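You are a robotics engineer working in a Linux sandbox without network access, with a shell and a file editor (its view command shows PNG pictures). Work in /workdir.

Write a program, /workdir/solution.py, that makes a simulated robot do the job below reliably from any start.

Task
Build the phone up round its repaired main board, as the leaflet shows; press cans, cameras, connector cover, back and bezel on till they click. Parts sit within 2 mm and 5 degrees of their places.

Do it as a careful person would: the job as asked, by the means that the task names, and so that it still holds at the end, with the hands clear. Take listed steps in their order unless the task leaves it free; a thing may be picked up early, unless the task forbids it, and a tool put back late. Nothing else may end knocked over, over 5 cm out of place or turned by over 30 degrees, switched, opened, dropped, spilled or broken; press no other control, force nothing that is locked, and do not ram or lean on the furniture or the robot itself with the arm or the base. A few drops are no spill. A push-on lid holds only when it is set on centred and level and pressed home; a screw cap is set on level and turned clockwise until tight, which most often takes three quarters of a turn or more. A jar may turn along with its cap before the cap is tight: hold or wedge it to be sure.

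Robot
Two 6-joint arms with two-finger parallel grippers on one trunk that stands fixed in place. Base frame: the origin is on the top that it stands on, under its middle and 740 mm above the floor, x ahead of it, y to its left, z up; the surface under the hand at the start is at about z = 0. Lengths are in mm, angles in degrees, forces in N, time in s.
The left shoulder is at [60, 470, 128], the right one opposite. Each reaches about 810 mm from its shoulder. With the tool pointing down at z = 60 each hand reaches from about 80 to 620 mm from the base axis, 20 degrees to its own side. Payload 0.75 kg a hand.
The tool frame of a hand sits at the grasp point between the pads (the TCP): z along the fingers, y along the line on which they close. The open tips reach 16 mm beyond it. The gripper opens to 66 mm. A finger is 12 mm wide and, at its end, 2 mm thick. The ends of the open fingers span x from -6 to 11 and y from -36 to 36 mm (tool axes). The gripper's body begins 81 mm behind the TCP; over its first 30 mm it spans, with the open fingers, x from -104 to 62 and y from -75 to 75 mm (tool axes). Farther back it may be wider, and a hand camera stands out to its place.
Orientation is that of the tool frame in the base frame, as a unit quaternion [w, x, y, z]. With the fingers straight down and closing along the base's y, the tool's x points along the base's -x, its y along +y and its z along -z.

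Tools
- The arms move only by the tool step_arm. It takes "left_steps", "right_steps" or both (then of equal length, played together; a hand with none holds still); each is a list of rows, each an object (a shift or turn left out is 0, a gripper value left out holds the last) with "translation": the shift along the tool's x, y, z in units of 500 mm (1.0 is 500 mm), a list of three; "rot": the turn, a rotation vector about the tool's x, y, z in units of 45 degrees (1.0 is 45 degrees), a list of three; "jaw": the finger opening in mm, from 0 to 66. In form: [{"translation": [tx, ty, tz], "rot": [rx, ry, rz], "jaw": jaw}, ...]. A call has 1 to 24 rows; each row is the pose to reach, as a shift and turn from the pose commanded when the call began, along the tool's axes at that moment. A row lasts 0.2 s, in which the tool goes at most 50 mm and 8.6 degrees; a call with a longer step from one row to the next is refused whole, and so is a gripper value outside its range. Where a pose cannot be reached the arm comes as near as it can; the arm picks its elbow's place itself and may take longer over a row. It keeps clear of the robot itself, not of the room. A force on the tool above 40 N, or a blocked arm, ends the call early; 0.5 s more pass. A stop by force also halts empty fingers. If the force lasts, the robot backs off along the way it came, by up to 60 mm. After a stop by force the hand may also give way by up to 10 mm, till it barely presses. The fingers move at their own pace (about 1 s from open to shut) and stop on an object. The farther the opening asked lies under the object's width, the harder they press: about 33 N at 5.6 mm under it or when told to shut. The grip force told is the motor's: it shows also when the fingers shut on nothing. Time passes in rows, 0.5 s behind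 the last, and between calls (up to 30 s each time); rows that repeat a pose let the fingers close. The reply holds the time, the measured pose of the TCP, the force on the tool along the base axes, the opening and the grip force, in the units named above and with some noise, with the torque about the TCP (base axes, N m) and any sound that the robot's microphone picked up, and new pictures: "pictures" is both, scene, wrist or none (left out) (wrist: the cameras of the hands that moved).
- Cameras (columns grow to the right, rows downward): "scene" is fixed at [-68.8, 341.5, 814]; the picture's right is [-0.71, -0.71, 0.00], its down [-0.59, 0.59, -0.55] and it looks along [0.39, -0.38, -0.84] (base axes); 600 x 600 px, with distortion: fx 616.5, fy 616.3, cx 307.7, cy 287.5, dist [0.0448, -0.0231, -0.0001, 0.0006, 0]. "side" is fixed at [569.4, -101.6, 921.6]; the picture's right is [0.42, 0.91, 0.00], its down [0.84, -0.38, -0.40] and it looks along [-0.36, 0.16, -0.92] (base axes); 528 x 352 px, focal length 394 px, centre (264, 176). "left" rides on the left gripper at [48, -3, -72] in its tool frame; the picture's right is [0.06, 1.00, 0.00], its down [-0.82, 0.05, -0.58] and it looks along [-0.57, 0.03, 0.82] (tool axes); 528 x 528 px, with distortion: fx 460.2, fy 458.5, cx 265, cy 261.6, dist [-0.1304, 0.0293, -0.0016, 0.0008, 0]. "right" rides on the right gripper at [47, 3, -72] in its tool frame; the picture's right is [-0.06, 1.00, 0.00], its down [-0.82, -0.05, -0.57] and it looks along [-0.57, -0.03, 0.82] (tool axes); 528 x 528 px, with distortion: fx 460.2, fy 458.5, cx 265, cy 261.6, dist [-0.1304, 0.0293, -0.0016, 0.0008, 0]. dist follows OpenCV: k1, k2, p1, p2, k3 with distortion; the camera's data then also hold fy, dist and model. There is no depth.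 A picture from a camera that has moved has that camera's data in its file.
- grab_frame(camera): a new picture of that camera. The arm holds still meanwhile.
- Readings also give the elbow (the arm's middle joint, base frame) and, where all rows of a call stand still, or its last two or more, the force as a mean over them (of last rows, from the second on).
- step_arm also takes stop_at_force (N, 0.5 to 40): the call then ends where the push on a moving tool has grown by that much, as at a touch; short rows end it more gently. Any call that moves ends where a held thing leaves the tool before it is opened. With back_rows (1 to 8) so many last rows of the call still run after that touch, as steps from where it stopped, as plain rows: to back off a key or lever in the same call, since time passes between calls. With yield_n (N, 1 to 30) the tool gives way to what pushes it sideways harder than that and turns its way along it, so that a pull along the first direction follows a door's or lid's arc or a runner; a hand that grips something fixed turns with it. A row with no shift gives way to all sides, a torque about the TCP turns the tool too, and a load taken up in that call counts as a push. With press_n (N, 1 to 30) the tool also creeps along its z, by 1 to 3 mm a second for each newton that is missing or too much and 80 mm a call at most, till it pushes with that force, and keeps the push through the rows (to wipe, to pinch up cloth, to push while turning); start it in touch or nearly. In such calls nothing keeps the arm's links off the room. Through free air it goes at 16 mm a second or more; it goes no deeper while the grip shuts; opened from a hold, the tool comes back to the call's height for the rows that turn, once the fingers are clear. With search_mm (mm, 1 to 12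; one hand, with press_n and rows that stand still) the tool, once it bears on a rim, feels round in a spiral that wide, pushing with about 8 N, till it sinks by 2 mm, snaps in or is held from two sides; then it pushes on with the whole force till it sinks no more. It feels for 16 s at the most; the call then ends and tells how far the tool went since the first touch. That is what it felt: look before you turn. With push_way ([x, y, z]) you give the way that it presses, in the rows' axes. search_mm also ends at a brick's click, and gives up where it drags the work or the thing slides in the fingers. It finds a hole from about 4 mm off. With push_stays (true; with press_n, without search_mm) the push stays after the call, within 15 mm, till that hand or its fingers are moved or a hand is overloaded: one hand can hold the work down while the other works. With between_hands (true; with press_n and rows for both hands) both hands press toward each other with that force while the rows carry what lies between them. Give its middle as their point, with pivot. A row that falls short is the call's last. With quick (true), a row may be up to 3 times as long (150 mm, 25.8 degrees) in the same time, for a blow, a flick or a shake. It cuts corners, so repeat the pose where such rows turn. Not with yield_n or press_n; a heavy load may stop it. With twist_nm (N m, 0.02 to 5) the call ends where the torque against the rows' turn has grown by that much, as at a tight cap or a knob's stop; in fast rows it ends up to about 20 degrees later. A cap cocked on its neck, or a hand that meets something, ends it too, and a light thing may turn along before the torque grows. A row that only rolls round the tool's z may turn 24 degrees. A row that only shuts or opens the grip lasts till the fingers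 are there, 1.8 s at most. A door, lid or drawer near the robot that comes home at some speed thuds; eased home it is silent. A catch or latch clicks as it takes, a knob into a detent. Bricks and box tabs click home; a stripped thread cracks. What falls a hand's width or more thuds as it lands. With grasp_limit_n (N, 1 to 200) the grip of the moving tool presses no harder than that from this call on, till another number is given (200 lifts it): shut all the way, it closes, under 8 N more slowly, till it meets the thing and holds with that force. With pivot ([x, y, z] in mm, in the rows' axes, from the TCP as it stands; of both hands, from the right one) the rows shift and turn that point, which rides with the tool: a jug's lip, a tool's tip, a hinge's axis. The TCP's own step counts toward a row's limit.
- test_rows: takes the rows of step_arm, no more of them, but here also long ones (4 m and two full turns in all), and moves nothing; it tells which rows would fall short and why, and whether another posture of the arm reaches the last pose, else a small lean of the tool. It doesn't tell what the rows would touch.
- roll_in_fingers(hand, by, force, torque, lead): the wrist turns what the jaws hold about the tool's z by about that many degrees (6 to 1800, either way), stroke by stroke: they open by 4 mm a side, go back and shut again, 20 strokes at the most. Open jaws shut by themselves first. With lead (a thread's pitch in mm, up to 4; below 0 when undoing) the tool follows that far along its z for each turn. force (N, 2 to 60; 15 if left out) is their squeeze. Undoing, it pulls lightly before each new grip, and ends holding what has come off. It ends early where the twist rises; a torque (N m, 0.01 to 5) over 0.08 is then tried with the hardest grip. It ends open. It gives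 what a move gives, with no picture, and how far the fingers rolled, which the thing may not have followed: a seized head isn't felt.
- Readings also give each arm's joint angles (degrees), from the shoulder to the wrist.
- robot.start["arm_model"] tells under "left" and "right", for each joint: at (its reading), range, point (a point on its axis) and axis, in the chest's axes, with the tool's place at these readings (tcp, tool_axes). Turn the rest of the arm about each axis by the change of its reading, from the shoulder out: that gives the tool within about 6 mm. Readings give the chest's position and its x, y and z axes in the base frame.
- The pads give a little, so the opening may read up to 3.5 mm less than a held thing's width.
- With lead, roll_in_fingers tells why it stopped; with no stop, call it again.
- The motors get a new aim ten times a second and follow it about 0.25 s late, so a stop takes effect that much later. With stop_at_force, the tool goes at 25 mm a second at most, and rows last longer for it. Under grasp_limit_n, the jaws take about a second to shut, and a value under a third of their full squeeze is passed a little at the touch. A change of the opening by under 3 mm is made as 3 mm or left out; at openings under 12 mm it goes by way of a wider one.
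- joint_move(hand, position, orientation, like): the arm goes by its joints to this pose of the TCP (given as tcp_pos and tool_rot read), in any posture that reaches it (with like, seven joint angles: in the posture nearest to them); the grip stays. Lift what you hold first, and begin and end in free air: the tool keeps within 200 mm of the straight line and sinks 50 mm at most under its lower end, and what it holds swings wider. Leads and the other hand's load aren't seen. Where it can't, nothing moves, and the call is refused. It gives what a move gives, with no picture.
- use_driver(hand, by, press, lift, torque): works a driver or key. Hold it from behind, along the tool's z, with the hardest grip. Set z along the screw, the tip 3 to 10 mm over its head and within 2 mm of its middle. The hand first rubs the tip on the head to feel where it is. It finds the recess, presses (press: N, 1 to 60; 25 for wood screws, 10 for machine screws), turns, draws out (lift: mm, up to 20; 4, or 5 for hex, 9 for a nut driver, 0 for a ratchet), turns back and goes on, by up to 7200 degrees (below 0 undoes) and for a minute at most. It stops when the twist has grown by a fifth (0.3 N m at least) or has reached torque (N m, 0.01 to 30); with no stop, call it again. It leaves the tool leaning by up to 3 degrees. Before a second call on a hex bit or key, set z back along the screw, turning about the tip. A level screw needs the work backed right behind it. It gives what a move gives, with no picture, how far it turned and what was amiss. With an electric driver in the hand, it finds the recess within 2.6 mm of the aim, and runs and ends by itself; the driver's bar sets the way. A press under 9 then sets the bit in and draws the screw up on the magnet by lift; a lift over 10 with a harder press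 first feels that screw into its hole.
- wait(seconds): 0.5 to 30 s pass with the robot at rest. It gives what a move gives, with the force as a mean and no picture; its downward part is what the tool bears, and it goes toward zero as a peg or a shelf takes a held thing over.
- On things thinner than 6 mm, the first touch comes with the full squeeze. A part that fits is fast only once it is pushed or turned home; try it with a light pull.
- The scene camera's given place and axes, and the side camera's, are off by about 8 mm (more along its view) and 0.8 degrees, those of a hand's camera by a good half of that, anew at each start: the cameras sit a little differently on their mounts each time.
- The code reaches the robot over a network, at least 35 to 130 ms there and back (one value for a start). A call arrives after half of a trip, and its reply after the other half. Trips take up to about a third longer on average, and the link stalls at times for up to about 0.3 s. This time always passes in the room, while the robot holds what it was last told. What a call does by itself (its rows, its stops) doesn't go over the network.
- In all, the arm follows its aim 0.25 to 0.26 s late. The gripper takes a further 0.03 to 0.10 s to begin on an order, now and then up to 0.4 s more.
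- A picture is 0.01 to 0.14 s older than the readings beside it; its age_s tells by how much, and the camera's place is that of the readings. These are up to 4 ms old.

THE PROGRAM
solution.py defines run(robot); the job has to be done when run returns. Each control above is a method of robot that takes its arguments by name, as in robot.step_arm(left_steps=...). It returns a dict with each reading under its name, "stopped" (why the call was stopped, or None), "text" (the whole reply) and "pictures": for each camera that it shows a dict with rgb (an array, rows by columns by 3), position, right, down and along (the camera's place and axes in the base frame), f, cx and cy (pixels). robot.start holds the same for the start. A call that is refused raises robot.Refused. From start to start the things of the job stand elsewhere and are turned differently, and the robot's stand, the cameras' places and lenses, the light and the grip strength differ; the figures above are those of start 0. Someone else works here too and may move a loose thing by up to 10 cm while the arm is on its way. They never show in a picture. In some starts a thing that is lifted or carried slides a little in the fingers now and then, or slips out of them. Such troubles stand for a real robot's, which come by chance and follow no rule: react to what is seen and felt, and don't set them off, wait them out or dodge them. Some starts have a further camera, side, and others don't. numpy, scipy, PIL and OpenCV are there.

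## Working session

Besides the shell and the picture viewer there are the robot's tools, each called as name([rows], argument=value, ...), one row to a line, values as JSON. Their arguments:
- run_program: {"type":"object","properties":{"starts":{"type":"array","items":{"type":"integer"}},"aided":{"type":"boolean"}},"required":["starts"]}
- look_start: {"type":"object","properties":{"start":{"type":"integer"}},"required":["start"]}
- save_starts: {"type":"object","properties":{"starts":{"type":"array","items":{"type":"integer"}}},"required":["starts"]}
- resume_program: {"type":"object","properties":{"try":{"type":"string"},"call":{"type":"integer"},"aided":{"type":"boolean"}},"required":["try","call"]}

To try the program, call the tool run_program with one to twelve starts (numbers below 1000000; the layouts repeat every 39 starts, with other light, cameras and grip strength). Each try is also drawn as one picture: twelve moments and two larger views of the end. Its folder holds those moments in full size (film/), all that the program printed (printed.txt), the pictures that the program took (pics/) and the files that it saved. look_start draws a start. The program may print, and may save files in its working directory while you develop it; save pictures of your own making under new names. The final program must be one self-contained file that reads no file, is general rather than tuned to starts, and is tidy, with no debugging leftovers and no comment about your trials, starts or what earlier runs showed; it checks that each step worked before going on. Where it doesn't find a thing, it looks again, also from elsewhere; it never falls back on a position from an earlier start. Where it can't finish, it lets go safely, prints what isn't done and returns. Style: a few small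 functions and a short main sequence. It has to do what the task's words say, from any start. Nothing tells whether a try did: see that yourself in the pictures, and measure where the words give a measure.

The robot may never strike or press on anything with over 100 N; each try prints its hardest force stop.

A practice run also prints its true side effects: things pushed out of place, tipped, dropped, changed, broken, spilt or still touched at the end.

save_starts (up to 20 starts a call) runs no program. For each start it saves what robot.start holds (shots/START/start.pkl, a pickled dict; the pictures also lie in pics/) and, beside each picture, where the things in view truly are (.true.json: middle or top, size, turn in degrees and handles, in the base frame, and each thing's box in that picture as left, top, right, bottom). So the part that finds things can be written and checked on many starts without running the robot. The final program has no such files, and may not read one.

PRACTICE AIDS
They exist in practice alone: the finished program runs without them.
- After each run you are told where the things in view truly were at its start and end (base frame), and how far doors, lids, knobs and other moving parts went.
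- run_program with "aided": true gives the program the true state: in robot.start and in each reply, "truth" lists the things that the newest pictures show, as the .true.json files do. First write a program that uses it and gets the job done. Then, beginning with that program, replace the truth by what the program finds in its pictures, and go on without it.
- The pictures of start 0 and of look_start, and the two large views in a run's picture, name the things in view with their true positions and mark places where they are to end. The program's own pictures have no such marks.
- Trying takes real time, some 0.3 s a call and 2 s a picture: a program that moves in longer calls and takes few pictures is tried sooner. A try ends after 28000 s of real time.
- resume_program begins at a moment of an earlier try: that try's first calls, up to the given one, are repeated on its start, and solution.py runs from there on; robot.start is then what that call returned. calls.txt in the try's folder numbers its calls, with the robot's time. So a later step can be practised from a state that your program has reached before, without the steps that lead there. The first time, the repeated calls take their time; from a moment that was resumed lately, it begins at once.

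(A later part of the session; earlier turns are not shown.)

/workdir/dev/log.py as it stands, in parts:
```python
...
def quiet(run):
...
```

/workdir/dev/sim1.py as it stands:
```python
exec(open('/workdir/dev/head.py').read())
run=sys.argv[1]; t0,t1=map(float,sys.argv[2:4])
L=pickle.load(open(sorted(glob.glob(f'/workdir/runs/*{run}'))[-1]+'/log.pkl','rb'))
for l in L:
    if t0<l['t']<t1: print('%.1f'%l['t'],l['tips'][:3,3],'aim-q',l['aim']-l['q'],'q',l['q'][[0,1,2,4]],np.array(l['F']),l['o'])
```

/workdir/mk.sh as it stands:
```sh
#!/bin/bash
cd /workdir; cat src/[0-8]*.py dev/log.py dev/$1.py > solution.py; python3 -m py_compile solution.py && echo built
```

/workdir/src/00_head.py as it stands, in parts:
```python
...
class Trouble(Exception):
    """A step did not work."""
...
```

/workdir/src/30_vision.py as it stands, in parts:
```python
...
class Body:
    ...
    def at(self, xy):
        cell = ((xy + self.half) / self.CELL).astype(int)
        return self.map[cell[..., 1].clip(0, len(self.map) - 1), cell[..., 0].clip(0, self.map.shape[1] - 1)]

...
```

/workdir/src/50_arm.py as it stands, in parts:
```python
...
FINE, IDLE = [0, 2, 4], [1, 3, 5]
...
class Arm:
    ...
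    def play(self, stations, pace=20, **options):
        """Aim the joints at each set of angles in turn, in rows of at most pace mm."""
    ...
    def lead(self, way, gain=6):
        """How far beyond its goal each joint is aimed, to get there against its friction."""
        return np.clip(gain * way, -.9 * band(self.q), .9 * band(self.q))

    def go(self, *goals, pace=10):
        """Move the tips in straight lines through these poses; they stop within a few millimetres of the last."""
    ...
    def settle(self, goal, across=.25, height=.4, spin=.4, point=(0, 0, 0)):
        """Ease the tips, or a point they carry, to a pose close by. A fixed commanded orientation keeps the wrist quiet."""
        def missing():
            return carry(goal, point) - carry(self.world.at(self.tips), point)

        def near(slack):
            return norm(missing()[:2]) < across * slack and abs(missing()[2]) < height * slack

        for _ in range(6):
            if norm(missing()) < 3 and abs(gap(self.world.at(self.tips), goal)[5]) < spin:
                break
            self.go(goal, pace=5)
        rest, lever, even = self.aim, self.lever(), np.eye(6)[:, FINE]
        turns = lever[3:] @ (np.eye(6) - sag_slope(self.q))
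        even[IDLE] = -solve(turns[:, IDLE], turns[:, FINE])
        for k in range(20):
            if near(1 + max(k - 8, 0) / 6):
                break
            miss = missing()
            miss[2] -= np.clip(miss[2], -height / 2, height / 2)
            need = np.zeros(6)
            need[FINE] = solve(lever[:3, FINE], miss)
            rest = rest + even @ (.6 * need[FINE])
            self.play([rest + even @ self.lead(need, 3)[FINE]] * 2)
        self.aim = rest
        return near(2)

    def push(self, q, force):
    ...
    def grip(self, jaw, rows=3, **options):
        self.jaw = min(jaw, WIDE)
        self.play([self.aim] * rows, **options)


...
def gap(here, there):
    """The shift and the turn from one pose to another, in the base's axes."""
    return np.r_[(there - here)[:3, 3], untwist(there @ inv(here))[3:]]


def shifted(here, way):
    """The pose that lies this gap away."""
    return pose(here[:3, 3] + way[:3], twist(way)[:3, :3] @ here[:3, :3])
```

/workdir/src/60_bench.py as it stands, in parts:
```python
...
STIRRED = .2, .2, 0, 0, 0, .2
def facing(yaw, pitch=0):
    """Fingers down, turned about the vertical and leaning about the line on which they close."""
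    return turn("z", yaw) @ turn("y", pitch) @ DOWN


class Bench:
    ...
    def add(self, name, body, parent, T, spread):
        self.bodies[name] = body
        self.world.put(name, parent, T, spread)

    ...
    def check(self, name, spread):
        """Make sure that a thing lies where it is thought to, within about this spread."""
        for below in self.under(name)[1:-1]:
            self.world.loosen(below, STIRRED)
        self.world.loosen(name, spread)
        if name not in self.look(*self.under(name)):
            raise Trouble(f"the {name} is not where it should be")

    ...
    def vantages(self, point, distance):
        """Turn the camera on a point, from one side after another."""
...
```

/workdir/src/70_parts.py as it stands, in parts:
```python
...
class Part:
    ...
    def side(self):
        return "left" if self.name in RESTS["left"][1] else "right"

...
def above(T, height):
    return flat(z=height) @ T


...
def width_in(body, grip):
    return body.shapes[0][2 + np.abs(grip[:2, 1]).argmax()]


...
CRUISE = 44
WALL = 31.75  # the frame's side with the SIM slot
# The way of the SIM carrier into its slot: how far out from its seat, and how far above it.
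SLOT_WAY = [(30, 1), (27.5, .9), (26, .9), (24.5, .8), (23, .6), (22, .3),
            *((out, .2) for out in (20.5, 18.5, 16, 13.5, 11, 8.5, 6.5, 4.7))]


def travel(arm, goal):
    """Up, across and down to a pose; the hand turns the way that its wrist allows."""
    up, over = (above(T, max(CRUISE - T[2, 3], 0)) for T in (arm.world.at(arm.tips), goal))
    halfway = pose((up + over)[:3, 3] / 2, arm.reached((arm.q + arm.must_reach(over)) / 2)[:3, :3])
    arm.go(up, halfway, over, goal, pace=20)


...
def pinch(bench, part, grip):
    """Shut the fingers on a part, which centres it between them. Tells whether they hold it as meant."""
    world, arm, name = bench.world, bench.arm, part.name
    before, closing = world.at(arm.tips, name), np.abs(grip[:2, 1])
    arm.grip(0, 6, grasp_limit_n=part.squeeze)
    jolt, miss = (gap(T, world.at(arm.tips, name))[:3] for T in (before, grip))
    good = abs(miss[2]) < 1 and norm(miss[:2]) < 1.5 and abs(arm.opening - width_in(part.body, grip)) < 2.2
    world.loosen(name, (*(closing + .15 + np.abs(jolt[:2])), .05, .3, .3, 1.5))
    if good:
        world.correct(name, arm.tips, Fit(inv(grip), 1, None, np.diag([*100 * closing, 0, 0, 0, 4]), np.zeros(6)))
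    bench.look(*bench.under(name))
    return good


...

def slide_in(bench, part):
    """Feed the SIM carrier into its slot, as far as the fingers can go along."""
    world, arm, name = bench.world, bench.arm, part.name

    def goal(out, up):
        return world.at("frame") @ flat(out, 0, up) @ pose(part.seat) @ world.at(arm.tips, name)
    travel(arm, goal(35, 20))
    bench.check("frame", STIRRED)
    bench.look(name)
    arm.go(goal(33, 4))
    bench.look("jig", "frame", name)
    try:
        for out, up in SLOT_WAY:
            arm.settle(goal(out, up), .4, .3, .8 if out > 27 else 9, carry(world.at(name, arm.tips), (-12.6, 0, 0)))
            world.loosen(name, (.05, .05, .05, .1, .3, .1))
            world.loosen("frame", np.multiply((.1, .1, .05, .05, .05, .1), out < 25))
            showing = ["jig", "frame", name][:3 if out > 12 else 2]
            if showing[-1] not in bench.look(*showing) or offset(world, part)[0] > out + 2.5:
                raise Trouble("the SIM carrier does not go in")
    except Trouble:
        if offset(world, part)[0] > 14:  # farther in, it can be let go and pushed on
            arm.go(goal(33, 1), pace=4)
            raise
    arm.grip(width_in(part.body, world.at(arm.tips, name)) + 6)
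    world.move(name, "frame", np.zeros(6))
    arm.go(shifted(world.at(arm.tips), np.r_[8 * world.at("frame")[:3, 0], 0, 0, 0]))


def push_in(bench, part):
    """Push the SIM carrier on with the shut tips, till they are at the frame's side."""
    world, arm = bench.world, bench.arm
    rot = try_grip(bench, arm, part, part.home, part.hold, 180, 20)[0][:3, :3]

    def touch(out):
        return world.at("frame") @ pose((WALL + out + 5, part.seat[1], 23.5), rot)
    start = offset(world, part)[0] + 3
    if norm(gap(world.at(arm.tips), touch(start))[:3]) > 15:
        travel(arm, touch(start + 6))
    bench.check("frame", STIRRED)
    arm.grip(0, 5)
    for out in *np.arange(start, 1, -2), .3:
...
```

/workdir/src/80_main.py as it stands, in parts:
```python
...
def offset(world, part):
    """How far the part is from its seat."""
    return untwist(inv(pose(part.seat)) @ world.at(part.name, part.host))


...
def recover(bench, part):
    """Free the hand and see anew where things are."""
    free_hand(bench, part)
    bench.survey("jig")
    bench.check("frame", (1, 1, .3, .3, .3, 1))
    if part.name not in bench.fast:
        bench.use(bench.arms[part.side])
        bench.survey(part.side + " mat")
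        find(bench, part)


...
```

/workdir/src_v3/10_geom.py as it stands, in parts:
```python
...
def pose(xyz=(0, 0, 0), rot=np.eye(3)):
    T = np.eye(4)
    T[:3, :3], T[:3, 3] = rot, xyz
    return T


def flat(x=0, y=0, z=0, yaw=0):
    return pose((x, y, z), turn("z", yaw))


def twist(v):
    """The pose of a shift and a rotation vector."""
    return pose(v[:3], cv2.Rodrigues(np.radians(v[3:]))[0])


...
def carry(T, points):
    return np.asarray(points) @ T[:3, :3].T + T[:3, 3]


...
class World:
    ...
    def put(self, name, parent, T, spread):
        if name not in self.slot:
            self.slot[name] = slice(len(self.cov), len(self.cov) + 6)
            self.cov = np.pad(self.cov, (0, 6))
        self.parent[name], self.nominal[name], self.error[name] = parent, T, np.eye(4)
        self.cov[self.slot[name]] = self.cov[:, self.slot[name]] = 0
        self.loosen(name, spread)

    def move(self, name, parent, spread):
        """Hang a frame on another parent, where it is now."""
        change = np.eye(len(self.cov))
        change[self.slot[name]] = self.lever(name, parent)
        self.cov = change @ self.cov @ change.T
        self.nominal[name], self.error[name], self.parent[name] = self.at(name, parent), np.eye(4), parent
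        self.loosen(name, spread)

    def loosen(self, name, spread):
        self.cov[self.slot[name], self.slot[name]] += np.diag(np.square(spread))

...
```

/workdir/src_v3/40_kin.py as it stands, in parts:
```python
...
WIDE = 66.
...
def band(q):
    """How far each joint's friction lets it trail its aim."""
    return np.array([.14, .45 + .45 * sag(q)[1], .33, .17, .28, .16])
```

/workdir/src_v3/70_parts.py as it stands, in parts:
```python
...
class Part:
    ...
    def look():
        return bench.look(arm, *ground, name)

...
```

```bash
cd /workdir && python3 - <<'EOF'
s=open('src/50_arm.py').read()
s=s.replace('''            rest = rest + even @ (.6 * need[FINE])
            self.play([rest + even @ self.lead(need, 3)[FINE]] * 2)
        self.aim = rest
        return near(2)
''','''            rest = self.slack(rest + even @ (.6 * need[FINE]))
            self.play([self.slack(rest + even @ self.lead(need, 3)[FINE])] * 2)
        self.aim = rest
        return near(2)

    def slack(self, aim):
        """This aim, with the shoulder's kept within its friction, as it would break loose with a jerk."""
        return np.r_[aim[0], np.clip(aim[1], *self.q[1] + np.array([-.6, .8]) * band(self.q)[1]), aim[2:]]
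''')
open('src/50_arm.py','w').write(s)

s=open('src/70_parts.py').read()
a=s.index('# The way of the SIM'); b=s.index('def travel')
s=s[:a]+'''# The way of the SIM carrier into its slot: how far out from its seat, and how far above it.
SLOT_WAY = (28, 1), (26.5, .9), (25.3, .8), (23.8, .7), (22.3, .4), (20.8, .3), (19, .3), (17.3, .3), (15.6, .3), (14, .3)


'''+s[b:]
a=s.index('def slide_in')
s=s[:a]+'''def slide_in(bench, part):
    """Feed the SIM carrier into its slot, till it stays there by itself."""
    world, arm, name = bench.world, bench.arm, part.name
    dipped = twist(np.array([0, 0, 0, -1.5, -2, 0]))  # the wrist evens this out as it feeds the carrier on

    def goal(out, up):
        return (world.at("frame") @ flat(out, 0, up) @ pose(part.seat) @ flat(NOSE) @ dipped @ flat(-NOSE)
                @ world.at(arm.tips, name))
    travel(arm, goal(35, 20))
    world.loosen("frame", STIRRED)
    bench.look("jig", "frame", name)
    arm.go(goal(31, 4))
    bench.look("jig", "frame", name)
    try:
        for out, up in SLOT_WAY:
            arm.settle(goal(out, up), .4, .3, .8 if out > 26 else 9, carry(world.at(name, arm.tips), (NOSE, 0, 0)))
            world.loosen(name, (.05, .05, .05, .1, .3, .1))
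            world.loosen("frame", np.multiply((.1, .1, .05, .05, .05, .1), out < 25))
            if len(bench.look("jig", "frame", name).keys() - {"jig"}) < 2 or offset(world, part)[0] > out + 2.5:
                raise Trouble("it does not go into its slot")
    except Trouble:
        if offset(world, part)[0] > 17:  # farther in, it can be let go and pushed on
            arm.go(shifted(world.at(arm.tips), np.r_[14 * world.at("frame")[:3, 0], 0, 0, 0]), pace=4)
            raise
    arm.grip(width_in(part.body, world.at(arm.tips, name)) + 7)
    world.move(name, "frame", np.zeros(6))
    arm.go(shifted(world.at(arm.tips), np.r_[12 * world.at("frame")[:3, 0], 0, 0, 0]))
    bench.check(name, (1, .3, .5, 1, 3, 1))


def push_in(bench, part):
    """Push the SIM carrier on with the shut tips, till they are at the frame's side."""
    world, arm = bench.world, bench.arm

    def touch(out):
        return world.at("frame") @ pose((WALL + out + 4.7, part.seat[1], 22.2), facing(180, -20))
    start = offset(world, part)[0] + 2
    if norm(gap(world.at(arm.tips), touch(start))[:3]) > 15:
        travel(arm, touch(start + 8))
        bench.look("jig", "frame")
    arm.grip(0, 5)
    for out in np.linspace(start, .3, int(start / 2) + 1):
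        arm.settle(touch(out), .4 + out / 30, .7, 9)
        if out < 5:
            bench.look("jig", "frame")
    left = gap(touch(0), world.at(arm.tips))[:3] @ world.at("frame")[:3, 0]
    world.put(part.name, "frame", flat(max(left, 0)) @ pose(part.seat), STIRRED)
    arm.go(touch(10), above(touch(14), 15))
    arm.grip(WIDE)
    bench.check("frame", (.5, .5, 0, 0, 0, .5))
    if left < 1.2:
        bench.fast.add(part.name)
'''
s=s.replace('''WALL = 31.75  # the frame's side with the SIM slot
''','''WALL, NOSE = 31.75, -12.6  # the frame's side with the SIM slot, and the carrier's inner end
''').replace("good = abs(miss[2]) < 1 and","good = abs(miss[2]) < 1.2 and")
open('src/70_parts.py','w').write(s)

s=open('src/80_main.py').read()
s=s.replace('''    bench.check("frame", (1, 1, .3, .3, .3, 1))
''','''    bench.world.loosen("frame", (.7, .7, 0, 0, 0, .7))
    for _ in bench.vantages(bench.world.at("frame")[:3, 3] + (0, 0, 25), 190):
        if "frame" not in bench.look("jig", "frame"):
            bench.world.loosen("frame", (2, 2, 2, 1.5, 1.5, 2))
''')
open('src/80_main.py','w').write(s)
EOF
grep -n "SIM" runs/033_start14/full.txt | grep "==" | head; grep -n "== choose_grip" runs/033_start14/full.txt | sed -n 13p; ls runs/033_start14 | grep -v jpg; grep -n " 10[0-2][0-9]\.\| 99[0-9]\." runs/033_start14/calls.txt | head -8
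```

```text
598:== choose_grip t=1023 SIM carrier right
599:== pick t=1023 SIM carrier right
609:== pinch t=1045 SIM carrier right
615:== slide_in t=1051 SIM carrier right
668:== push_in t=1140 SIM carrier right
672:== recover t=1141 SIM carrier right
679:== confirm t=1156 SIM carrier right
706:== confirm t=1164 SIM carrier right
717:== confirm t=1175 SIM carrier right
728:== choose_grip t=1183 SIM carrier right
598:== choose_grip t=1023 SIM carrier right
calls.txt
film
film.png
full.txt
log.pkl
looks.pkl
pics
printed.txt
solution.py
648:648 992.5 s step_arm
649:649 993.3 s step_arm
650:650 995.5 s step_arm
651:651 996.3 s step_arm
652:652 998.7 s step_arm
653:653 999.7 s step_arm
654:654 1000.6 s step_arm
655:655 1001.6 s step_arm
```

```bash
cd /workdir && cat > dev/e27.py <<'EOF'
PARTS=[p for p in PARTS if p.name in ('battery','coil plate','SIM carrier')]
run=quiet(run)
EOF
./mk.sh e27
```

```text
built
```

run_program(starts=[0,14,3,22])

```text
start 0: the program ran to its end; ended at 343 s after 260 calls; force stops 0; side effects: none; picture: runs/034_start0/film.png
truly, at the start (base frame, mm): repaired main board middle [275.0, 220.0, 16.0], turned -103.0 degrees; phone earpiece middle [374.0, 113.0, 15.0], turned -103.0 degrees; coin motor middle [258.0, 142.0, 15.0], turned -103.0 degrees; loudspeaker box middle [447.0, 187.0, 16.0], turned -103.0 degrees; small charging board middle [432.0, 119.0, 15.0], turned -103.0 degrees; flat phone battery middle [218.0, -147.0, 15.0], turned -110.0 degrees; charging coil plate middle [293.0, -174.0, 13.0], turned -110.0 degrees; sim card carrier middle [377.0, -191.0, 15.0], turned -110.0 degrees; large shield can middle [341.0, 216.0, 14.0], turned -103.0 degrees; small shield can middle [331.0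, 172.0, 14.0], turned -103.0 degrees; connector cover middle [321.0, 125.0, 14.0], turned -103.0 degrees; large camera middle [395.0, 204.0, 15.0], turned -103.0 degrees; small camera middle [385.0, 160.0, 15.0], turned -103.0 degrees; teal phone back middle [233.0, -253.0, 14.0], turned -110.0 degrees; camera bezel middle [358.0, -261.0, 14.0], turned -110.0 degrees; open phone frame middle [358.0, 0.0, 27.0], turned -90.0 degrees
truly, at the end (base frame, mm): repaired main board middle [275.0, 220.0, 16.0], turned -103.0 degrees; phone earpiece middle [374.0, 113.0, 15.0], turned -103.0 degrees; coin motor middle [258.0, 142.0, 15.0], turned -103.0 degrees; loudspeaker box middle [447.0, 187.0, 16.0], turned -103.0 degrees; small charging board middle [432.0, 119.0, 15.0], turned -103.0 degrees; flat phone battery middle [352.0, 0.0, 27.0], turned -90.0 degrees; charging coil plate middle [352.0, 0.0, 30.0], turned -91.0 degrees; sim card carrier middle [316.0, -19.0, 27.0], turned -90.0 degrees; large shield can middle [341.0, 216.0, 14.0], turned -103.0 degrees; small shield can middle [331.0, 172.0, 14.0], turned -103.0 degrees; connector cover middle [321.0, 125.0, 14.0], turned -103.0 degrees; large camera middle [395.0, 204.0, 15.0], turned -103.0 degrees; small camera middle [385.0, 160.0, 15.0], turned -103.0 degrees; teal phone back middle [233.0, -253.0, 14.0], turned -110.0 degrees; camera bezel middle [358.0, -261.0, 14.0], turned -110.0 degrees; small heat pad middle [275.0, -503.0, 10.0], turned -90.0 degrees
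battery: stopped in row 5 (right hand): the held thing left the tool
confirm battery True [354.  -5.  25.] -> [354.   -4.7  25.7] tilt 1 t=122
The phone is built up.

start 14: the program ran to its end; ended at 455 s after 354 calls; force stops 0; side effects: none; picture: runs/034_start14/film.png
truly, at the start (base frame, mm): repaired main board middle [287.0, 202.0, 16.0], turned -91.0 degrees; phone earpiece middle [405.0, 116.0, 15.0], turned -91.0 degrees; coin motor middle [285.0, 122.0, 15.0], turned -91.0 degrees; loudspeaker box middle [462.0, 202.0, 16.0], turned -91.0 degrees; small charging board middle [460.0, 132.0, 15.0], turned -91.0 degrees; flat phone battery middle [230.0, -252.0, 15.0], turned -63.0 degrees; charging coil plate middle [302.0, -216.0, 13.0], turned -63.0 degrees; sim card carrier middle [372.0, -167.0, 15.0], turned -63.0 degrees; large shield can middle [352.0, 210.0, 14.0], turned -91.0 degrees; small shield can middle [351.0, 165.0, 14.0], turned -91.0 degrees; connector cover middle [350.0, 117.0, 14.0], turned -91.0 degrees; large camera middle [407.0, 209.0, 15.0], turned -91.0 degrees; small camera middle [406.0, 164.0, 15.0], turned -91.0 degrees; teal phone back middle [317.0, -314.0, 14.0], turned -63.0 degrees; camera bezel middle [409.0, -230.0, 14.0], turned -63.0 degrees; open phone frame middle [358.0, -50.0, 27.0], turned -90.0 degrees
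truly, at the end (base frame, mm): repaired main board middle [287.0, 202.0, 16.0], turned -91.0 degrees; phone earpiece middle [405.0, 116.0, 15.0], turned -91.0 degrees; coin motor middle [285.0, 122.0, 15.0], turned -91.0 degrees; loudspeaker box middle [462.0, 202.0, 16.0], turned -91.0 degrees; small charging board middle [460.0, 132.0, 15.0], turned -91.0 degrees; flat phone battery middle [352.0, -50.0, 27.0], turned -90.0 degrees; charging coil plate middle [352.0, -50.0, 30.0], turned -91.0 degrees; sim card carrier middle [316.0, -69.0, 27.0], turned -90.0 degrees; large shield can middle [352.0, 210.0, 14.0], turned -91.0 degrees; small shield can middle [351.0, 165.0, 14.0], turned -91.0 degrees; connector cover middle [350.0, 117.0, 14.0], turned -91.0 degrees; large camera middle [407.0, 209.0, 15.0], turned -91.0 degrees; small camera middle [406.0, 164.0, 15.0], turned -91.0 degrees; teal phone back middle [317.0, -314.0, 14.0], turned -63.0 degrees; camera bezel middle [409.0, -229.0, 14.0], turned -63.0 degrees; wide parts board middle [324.0, -261.0, 7.0], turned -63.0 degrees
SIM carrier: it does not go into its slot
BAD placed SIM carrier on right mat [-0.01 -0.2  -0.22  0.01 -0.15  0.18]
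confirm SIM carrier True [ 376. -170.   13.] -> [ 376.6 -170.5   12.6] tilt 0 t=292
The phone is built up.

start 3: the program ran to its end; ended at 440 s after 342 calls; force stops 0; side effects: none; picture: runs/034_start3/film.png
truly, at the start (base frame, mm): repaired main board middle [154.0, 217.0, 16.0], turned -116.0 degrees; phone earpiece middle [225.0, 89.0, 15.0], turned -116.0 degrees; coin motor middle [119.0, 145.0, 15.0], turned -116.0 degrees; loudspeaker box middle [313.0, 144.0, 16.0], turned -116.0 degrees; small charging board middle [282.0, 81.0, 15.0], turned -116.0 degrees; flat phone battery middle [246.0, -191.0, 15.0], turned -106.0 degrees; charging coil plate middle [322.0, -214.0, 13.0], turned -106.0 degrees; sim card carrier middle [407.0, -226.0, 15.0], turned -106.0 degrees; large shield can middle [217.0, 197.0, 14.0], turned -116.0 degrees; small shield can middle [197.0, 157.0, 14.0], turned -116.0 degrees; connector cover middle [176.0, 114.0, 14.0], turned -116.0 degrees; large camera middle [266.0, 173.0, 15.0], turned -116.0 degrees; small camera middle [246.0, 132.0, 15.0], turned -116.0 degrees; teal phone back middle [267.0, -296.0, 14.0], turned -106.0 degrees; camera bezel middle [392.0, -296.0, 14.0], turned -106.0 degrees; open phone frame middle [308.0, -50.0, 27.0], turned -90.0 degrees
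truly, at the end (base frame, mm): repaired main board middle [154.0, 217.0, 16.0], turned -116.0 degrees; phone earpiece middle [225.0, 89.0, 15.0], turned -116.0 degrees; coin motor middle [119.0, 145.0, 15.0], turned -116.0 degrees; loudspeaker box middle [313.0, 144.0, 16.0], turned -116.0 degrees; small charging board middle [282.0, 81.0, 15.0], turned -116.0 degrees; flat phone battery middle [301.0, -43.0, 29.0], turned -90.0 degrees; charging coil plate middle [301.0, -44.0, 32.0], turned -90.0 degrees; sim card carrier middle [265.0, -62.0, 27.0], turned -90.0 degrees; large shield can middle [217.0, 197.0, 14.0], turned -116.0 degrees; small shield can middle [197.0, 157.0, 14.0], turned -116.0 degrees; connector cover middle [176.0, 114.0, 14.0], turned -116.0 degrees; large camera middle [266.0, 173.0, 15.0], turned -116.0 degrees; small camera middle [246.0, 132.0, 15.0], turned -116.0 degrees; teal phone back middle [267.0, -296.0, 14.0], turned -106.0 degrees; camera bezel middle [392.0, -296.0, 14.0], turned -106.0 degrees; wide parts board middle [308.0, -262.0, 7.0], turned -106.0 degrees
SIM carrier: the frame is not where it should be
confirm SIM carrier False [265. -67.  27.] -> [264.5 -67.   26.7] tilt 2 t=351
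confirm SIM carrier True [263. -65.  32.] -> [262.8 -65.2  30.1] tilt 3 t=367
SIM carrier: the SIM carrier cannot be gripped where it lies
confirm SIM carrier True [263. -65.  30.] -> [262.6 -65.2  29.2] tilt 3 t=391
SIM carrier: the SIM carrier cannot be gripped where it lies
confirm SIM carrier True [262. -65.  29.] -> [262.4 -65.1  28.1] tilt 2 t=415
The phone is built up.

start 22: the program ran to its end; ended at 922 s after 716 calls; force stops 2, the hardest at 40 N; side effects: none; picture: runs/034_start22/film.png
truly, at the start (base frame, mm): repaired main board middle [106.0, 213.0, 16.0], turned -99.0 degrees; phone earpiece middle [212.0, 113.0, 15.0], turned -99.0 degrees; coin motor middle [94.0, 134.0, 15.0], turned -99.0 degrees; loudspeaker box middle [279.0, 192.0, 16.0], turned -99.0 degrees; small charging board middle [269.0, 123.0, 15.0], turned -99.0 degrees; flat phone battery middle [213.0, -193.0, 15.0], turned -71.0 degrees; charging coil plate middle [289.0, -168.0, 13.0], turned -71.0 degrees; sim card carrier middle [366.0, -129.0, 15.0], turned -71.0 degrees; large shield can middle [171.0, 214.0, 14.0], turned -99.0 degrees; small shield can middle [165.0, 169.0, 14.0], turned -99.0 degrees; connector cover middle [158.0, 122.0, 14.0], turned -99.0 degrees; large camera middle [226.0, 205.0, 15.0], turned -99.0 degrees; small camera middle [219.0, 161.0, 15.0], turned -99.0 degrees; teal phone back middle [291.0, -267.0, 14.0], turned -71.0 degrees; camera bezel middle [394.0, -195.0, 14.0], turned -71.0 degrees; open phone frame middle [308.0, 0.0, 27.0], turned -90.0 degrees
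truly, at the end (base frame, mm): repaired main board middle [106.0, 213.0, 16.0], turned -99.0 degrees; phone earpiece middle [212.0, 113.0, 15.0], turned -99.0 degrees; coin motor middle [94.0, 134.0, 15.0], turned -99.0 degrees; loudspeaker box middle [279.0, 192.0, 16.0], turned -99.0 degrees; small charging board middle [269.0, 123.0, 15.0], turned -99.0 degrees; flat phone battery middle [239.0, -104.0, 2.0], turned -165.0 degrees; charging coil plate middle [311.0, -165.0, 13.0], turned -74.0 degrees; sim card carrier middle [387.0, -128.0, 15.0], turned -74.0 degrees; large shield can middle [171.0, 214.0, 14.0], turned -99.0 degrees; small shield can middle [165.0, 169.0, 14.0], turned -99.0 degrees; connector cover middle [158.0, 122.0, 14.0], turned -99.0 degrees; large camera middle [226.0, 205.0, 15.0], turned -99.0 degrees; small camera middle [219.0, 161.0, 15.0], turned -99.0 degrees; teal phone back middle [305.0, -260.0, 14.0], turned -73.0 degrees; camera bezel middle [405.0, -184.0, 6.0], turned -73.0 degrees; black spacer middle [293.0, -477.0, 10.0], turned -90.0 degrees
regrip battery 35.4 [-0.67 -0.93  0.56]
regrip battery 5.4 [-2.06 -1.63  7.73]
regrip battery 51.0 [-0.29 -9.23  0.43]
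battery: the battery was not gripped
battery: stopped in row 1 (right hand): the force on the tool passed its limit at 40 N (the readings are from after the stop)
confirm battery False [ 237. -185.   13.] -> [ 237.8 -185.    13. ] tilt 0 t=216
confirm battery True [ 257. -179.   11.] -> [ 257.2 -178.9   10.5] tilt 6 t=226
regrip battery 0.0 [ 1.12 -0.35  1.76]
regrip battery 0.0 [ 0.23 -0.22  1.67]
regrip battery 0.0 [0.7  0.75 2.15]
battery: the battery was not gripped
confirm battery False [ 261. -180.   11.] -> [ 260.9 -181.2   10.4] tilt 5 t=425
confirm battery False [ 223. -147.    5.] -> [ 223.7 -146.9    5. ] tilt 4 t=440
confirm battery True [ 214. -146.    4.] -> [ 214.5 -146.7    5.7] tilt 9 t=444
grip battery right [ 0.    0.   -0.24] yaw 90 lean 0 frame
regrip battery 0.0 [ 0.17  1.77 11.51]
regrip battery 0.0 [-2.97  0.31 11.13]
regrip battery 0.0 [-2.34 -0.34 12.34]
battery: the battery was not gripped
confirm battery False [ 219. -135.    5.] -> [ 217.7 -135.1    5.3] tilt 12 t=697
confirm battery True [ 243. -122.    4.] -> [ 243.3 -122.6    5. ] tilt 9 t=708
grip battery right [ 0.    0.   -0.45] yaw -0 lean 0 frame
battery: the battery is not where it should be
confirm battery True [ 243. -121.    5.] -> [ 243.2 -122.7    4.8] tilt 9 t=749
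grip battery right [ 0.    0.   -0.12] yaw -0 lean 0 frame
regrip battery 26.9 [ 5.48 -5.82  7.27]
regrip battery 0.0 [  2.11 -24.45   8.18]
battery: stopped in row 11 (right hand): the force on the tool passed its limit at 40 N (the readings are from after the stop)
Not done, as the battery would not go in: battery, coil plate, SIM carrier
```

```bash
cd /workdir && awk '/== pick/{p=1} /== recover/{if(p){exit}} p' runs/034_start22/full.txt | cut -c1-150 | head -30; python3 dev/sim1.py 034_start22 60 200 | awk 'NR>1' | cut -c1-140 | head -48
```

```text
== pick t=44 battery right
  v011 right mat        n  46 share 0.96 [-3.03  2.42  0.35  0.09  0.02 -0.01] sd [3.02 2.5  1.42 0.34] 0.2s g0
  v011 battery          n  92 share 0.97 [-0.92 -0.4  -0.57 -0.04 -0.08 -0.27] sd [1.84 1.69 1.04 2.93] 0.3s g2
  v012 right mat        n  42 share 0.94 [-0.02  0.14 -0.14  0.01  0.01  0.  ] sd [0.59 0.42 0.82 0.25] 0.0s g0
  v012 battery          n  92 share 0.96 [ 0.07 -0.06  0.1   0.06 -0.04  0.04] sd [0.49 0.43 0.53 1.02] 0.1s g2
  settle True 4s [-0.06 -1.47 -6.18 -0.31  0.16 -0.11] -> [ 0.16 -0.45 -0.54 -0.31  0.17 -0.11]
  settle True 10s [ 0.17 -0.45 -7.54 -0.31  0.17 -0.11] -> [ 0.11  0.08 -0.39 -0.56  0.21 -0.12]
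  v013 right mat        n  41 share 0.70 [-0.01  0.13 -0.13 -0.    0.03 -0.02] sd [0.49 0.36 0.64 0.23] 0.0s g0
  v013 battery          n  83 share 0.05 [-0.01 -0.01 -0.    0.   -0.    0.03] sd [0.36 0.34 0.37 0.72] 0.1s g0
  settle False 20s [ 0.24  0.15 -0.47 -0.53  0.21 -0.11] -> [-0.22 -0.38 -0.85 -1.68  0.77 -0.28]
== pinch t=88 battery right
  v014 right mat        n  31 share 0.48 [-0.04  0.02  0.03 -0.01  0.    0.  ] sd [0.49 0.31 0.6  0.23] 0.0s g0
  v014 battery          n  50 share 0.25 [-0.22 -6.69 -0.02 -0.02  0.01 -0.41] sd [0.68 2.42 0.38 1.67] 0.2s g0
regrip battery 35.4 [-0.67 -0.93  0.56]
  settle False 19s [ 0.33 -1.39 -1.07 -2.22  1.02 -0.13] -> [-0.31 -0.17 -2.3  -5.39  2.31  0.49]
  v015 right mat        n  42 share 0.64 [-0.03  0.02 -0.   -0.01  0.02 -0.  ] sd [0.54 0.33 0.67 0.24] 0.0s g0
  v015 battery          n  91 share 0.31 [-0.05 -8.42 -0.03 -0.05 -0.01  0.46] sd [0.76 2.45 0.4  1.81] 0.4s g0
  settle False 20s [-0.2  -0.02 -2.37 -5.37  2.32  0.49] -> [ -0.78  -1.48 -12.17 -26.48  14.39  -0.22]
== pinch t=133 battery right
  v016 right mat        n  68 share 0.44 [ 1.05  0.9   2.27  0.41 -0.19 -0.39] sd [1.25 0.88 1.39 0.39] 0.2s g0
  v016 battery          n  63 share 0.32 [ 0.01  2.68  0.1   0.02  0.09 -1.48] sd [1.49 4.41 0.88 2.36] 0.3s g1
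regrip battery 5.4 [-2.06 -1.63  7.73]
  settle True 12s [ -2.29  -3.44 -12.72 -27.12  14.53  -0.52] -> [-0.07 -0.37 -0.4  -0.72  0.52 -0.28]
  v017 right mat        n  41 share 0.00 [-0.  0.  0.  0.  0.  0.] sd [0.58 0.48 0.65 0.22] 0.1s g0
  v017 battery          n  91 share 0.55 [ 0.04  9.    0.01  0.    0.05 -5.89] sd [1.31 4.33 0.5  2.45] 0.4s g0
  settle False 22s [ 8.5   2.5  -0.38 -0.65  0.57 -6.16] -> [-0.34 -0.06 -0.66 -1.43  0.91 -0.04]
== pinch t=173 battery right
  v018 right mat        n  39 share 0.06 [-0.05  0.05  0.04  0.01  0.01  0.  ] sd [0.58 0.48 0.62 0.23] 0.1s g0
  v018 battery          n  76 share 0.46 [ 0.05  6.64 -0.   -0.   -0.04  0.62] sd [0.5  4.1  0.47 1.53] 0.3s g0
regrip battery 51.0 [-0.29 -9.23  0.43]
62.6 [ 210.91 -191.15   13.47] aim-q [-0.03  0.35  0.12 -0.15 -0.11  0.18] q [ 61.61   6.56 124.58  48.36] [0.8 5.3 2.1] 57.1
63.6 [ 210.84 -191.53   11.82] aim-q [-0.15  0.46  0.27 -0.24 -0.02  0.03] q [ 61.54   6.51 125.06  47.57] [1.5 4.2 2.7] 57.1
64.5 [ 211.06 -191.97   11.64] aim-q [-0.2   0.27  0.39 -0.11 -0.08 -0.01] q [ 61.54   6.57 125.03  47.68] [0.6 3.4 2.3] 57.1
65.5 [ 210.86 -192.17   11.73] aim-q [-0.14  0.25  0.4  -0.11 -0.07  0.05] q [ 61.55   6.51 125.08  47.68] [3.3 7.3 0.5] 57.1
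66.5 [ 210.77 -192.37   11.53] aim-q [-0.2   0.4   0.41 -0.11 -0.23 -0.01] q [ 61.55   6.51 125.14  47.63] [1.1 4.4 3.6] 57.1
67.5 [ 210.77 -192.57   11.43] aim-q [-0.2   0.52  0.34 -0.11 -0.27 -0.01] q [ 61.53   6.49 125.18  47.59] [1.5 6.4 6.9] 57.1
68.2 [ 210.77 -192.57   11.43] aim-q [-0.11  0.49  0.12 -0.11 -0.02  0.08] q [ 61.53   6.49 125.18  47.59] [-1.1 -0.2  3.9] 57.1
69.4 [ 211.   -193.6    11.49] aim-q [-0.19  0.56  0.44 -0.11 -0.42 -0.09] q [ 61.52   6.5  125.17  47.6 ] [ 1.7  5.6 10.6] 57.1
70.4 [ 211.   -193.6    11.49] aim-q [-0.14  0.64  0.49 -0.11 -0.54 -0.04] q [ 61.52   6.5  125.17  47.6 ] [1.4 6.  9.9] 57.1
71.3 [ 211.04 -193.55   11.38] aim-q [-0.16  0.8   0.36 -0.07 -0.37 -0.09] q [ 61.54   6.4  125.35  47.3 ] [ 2.3  5.4 13.6] 57.5
72.3 [ 211.04 -193.55   11.48] aim-q [-0.16  0.71  0.31 -0.07 -0.47 -0.09] q [ 61.54   6.38 125.35  47.32] [ 0.8  4.7 10.3] 57.1
73.3 [ 211.04 -193.55   11.48] aim-q [-0.17  0.7   0.43 -0.07 -0.59 -0.09] q [ 61.54   6.38 125.35  47.32] [-0.3  3.9  9.9] 57.1
74.2 [ 211.24 -193.45   11.48] aim-q [-0.15  0.67  0.52 -0.07 -0.71 -0.07] q [ 61.52   6.41 125.31  47.33] [ 2.9  6.2 14. ] 57.5
75.2 [ 211.26 -193.42   11.57] aim-q [-0.08  0.77  0.49 -0.05 -0.67  0.08] q [ 61.52   6.34 125.39  47.21] [ 2.7  5.2 16.9] 57.5
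76.2 [ 211.26 -193.42   11.57] aim-q [-0.06  0.65  0.61 -0.05 -0.78  0.09] q [ 61.52   6.34 125.39  47.21] [ 2.5  5.4 15.2] 57.5
77.2 [ 211.31 -193.42   11.57] aim-q [-0.13  0.7   0.6   0.13 -0.76 -0.1 ] q [ 61.61   6.28 125.46  47.09] [ 3.   5.1 15.4] 57.5
78.2 [ 211.23 -193.39   11.56] aim-q [-0.12  0.72  0.56  0.15 -0.72 -0.1 ] q [ 61.63   6.22 125.56  46.94] [ 3.2  3.  13.8] 57.5
79.1 [ 211.22 -193.29   11.66] aim-q [-0.17  0.65  0.65  0.15 -0.84 -0.15] q [ 61.64   6.22 125.53  46.97] [ 1.9  4.2 14. ] 57.1
80.1 [ 211.22 -193.29   11.66] aim-q [-0.19  0.65  0.72  0.15 -0.96 -0.17] q [ 61.64   6.22 125.53  46.97] [ 2.6  4.3 13.7] 57.1
81.1 [ 211.38 -193.17   11.82] aim-q [-0.14  0.91  0.47  0.07 -0.53  0.19] q [ 61.59   5.95 125.87  46.43] [ 2.6  6.4 18.6] 57.5
82.0 [ 211.16 -193.12   11.8 ] aim-q [-0.06  0.73  0.45 -0.07 -0.5   0.36] q [ 61.56   5.87 125.98  46.27] [ 2.1  5.6 14.5] 57.1
83.0 [ 211.16 -193.12   11.8 ] aim-q [-0.18  0.65  0.55 -0.06 -0.64  0.23] q [ 61.56   5.87 125.98  46.27] [ 2.   6.6 11.5] 57.1
84.0 [ 211.13 -193.1    11.79] aim-q [-0.13  0.65  0.63 -0.22 -0.76  0.31] q [ 61.49   5.86 126.    46.25] [ 1.4  5.8 10.4] 57.1
85.0 [ 211.23 -193.1    11.79] aim-q [-0.15  0.64  0.74 -0.22 -0.89  0.28] q [ 61.47   5.87 125.99  46.25] [ 1.5  5.9 13.9] 57.1
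85.9 [ 211.23 -193.1    11.79] aim-q [-0.11  0.65  0.84 -0.22 -1.02  0.32] q [ 61.47   5.87 125.99  46.25] [ 1.3  5.5 13.6] 57.1
86.9 [ 211.34 -193.08   11.78] aim-q [-0.11  0.7   0.86 -0.2  -1.01  0.31] q [ 61.46   5.82 126.06  46.11] [ 0.7  4.8 16.4] 57.5
87.9 [ 211.34 -193.08   11.88] aim-q [-0.06  0.66  0.96 -0.2  -1.14  0.36] q [ 61.46   5.81 126.05  46.13] [ 1.   3.7 15.9] 57.5
89.7 [ 210.03 -193.07   11.64] aim-q [-0.16  0.98  0.22 -0.45 -0.35  0.28] q [ 61.55   5.53 126.5   45.59] [-4.3 -0.4 10.8] 35.4
90.5 [ 210.03 -193.07   11.64] aim-q [-0.16  0.98  0.22 -0.45 -0.35  0.28] q [ 61.55   5.53 126.5   45.59] [-4.6 -1.6 11.5] 35.4
93.2 [ 210.91 -192.03   12.1 ] aim-q [-0.22  0.97  0.35 -0.25 -0.26  0.07] q [ 61.62   5.54 126.37  45.5 ] [-1.4 -1.8  0.2] 57.5
94.2 [ 211.11 -191.98   11.89] aim-q [-0.35  0.67  0.69 -0.38 -0.4   0.19] q [ 61.52   5.52 126.46  45.31] [ 2.9 10.9 13.3] 57.5
95.1 [ 211.11 -192.06   11.98] aim-q [-0.45  0.38  0.69 -0.35  0.01 -0.25] q [ 61.53   5.43 126.56  45.18] [ 3.9 13.  10.1] 57.5
96.1 [ 211.19 -192.02   11.96] aim-q [-0.45  0.55  0.71 -0.49 -0.07 -0.15] q [ 61.45   5.37 126.65  45.02] [ 3.9 12.5 12.3] 57.5
97.1 [ 211.19 -192.12   11.96] aim-q [-0.52  0.38  0.8  -0.48  0.01 -0.22] q [ 61.44   5.36 126.67  45.01] [ 2.3 13.2 11.9] 57.5
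98.0 [ 211.21 -192.19   12.05] aim-q [-0.59  0.46  0.81 -0.46  0.03 -0.31] q [ 61.44   5.27 126.77  44.89] [ 3.2 14.7 11.2] 57.5
99.0 [ 211.29 -192.25   12.04] aim-q [-0.57  0.57  0.83 -0.6   0.03 -0.36] q [ 61.35   5.2  126.87  44.72] [ 3.9 14.1 13.9] 57.5
100.0 [ 211.38 -192.35   12.04] aim-q [-0.61  0.52  0.95 -0.59 -0.03 -0.49] q [ 61.33   5.2  126.88  44.72] [ 1.8 14.6 11.5] 57.5
101.0 [ 211.86 -192.4    12.13] aim-q [-0.5   0.52  1.01 -0.74  0.03 -0.34] q [ 61.18   5.14 126.94  44.59] [ 1.8 14.5 14.9] 57.8
101.9 [ 211.78 -192.48   12.12] aim-q [-0.35  0.53  1.03 -0.73  0.11 -0.2 ] q [ 61.2    5.06 127.06  44.44] [ 2.5 14.4 14.4] 57.5
102.9 [ 211.79 -192.55   12.21] aim-q [-0.37  0.56  1.06 -0.71  0.15 -0.23] q [ 61.2    4.97 127.16  44.31] [ 4.  15.4 12.8] 57.5
103.9 [ 211.69 -192.65   12.21] aim-q [-0.34  0.56  1.18 -0.71  0.04 -0.21] q [ 61.2    4.95 127.18  44.3 ] [ 4.  14.6 12.7] 57.5
104.8 [ 211.71 -192.66   12.28] aim-q [-0.31  0.75  1.05 -0.81  0.32 -0.19] q [ 61.15   4.75 127.46  43.88] [ 5.9 15.  14.7] 57.1
105.8 [ 211.71 -192.76   12.28] aim-q [-0.28  0.65  1.19 -0.81  0.16 -0.17] q [ 61.14   4.73 127.48  43.87] [ 4.8 15.6 14.1] 57.1
106.8 [ 211.46 -193.15   12.27] aim-q [-0.35  0.76  1.17 -0.62  0.14 -0.36] q [ 61.24   4.61 127.66  43.72] [ 4.7 13.8 13.3] 57.1
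107.8 [ 211.46 -193.15   12.37] aim-q [-0.36  0.65  1.34 -0.62 -0.14 -0.37] q [ 61.24   4.59 127.66  43.74] [ 5.  14.7 13.2] 57.1
108.8 [ 211.46 -193.28   12.55] aim-q [-0.28  0.81  1.31 -0.75 -0.15 -0.2 ] q [ 61.17   4.42 127.86  43.47] [ 4.  18.2 14.7] 57.1
109.7 [ 211.5  -193.36   12.61] aim-q [-0.17  0.91  1.13 -0.85  0.07 -0.02] q [ 61.12   4.14 128.25  42.89] [ 5.6 16.4 15.7] 57.1
110.7 [ 211.52 -193.43   12.7 ] aim-q [-0.12  0.72  1.25 -0.83 -0.19  0.02] q [ 61.12   4.06 128.35  42.76] [ 4.6 15.7 15.3] 57.1
```

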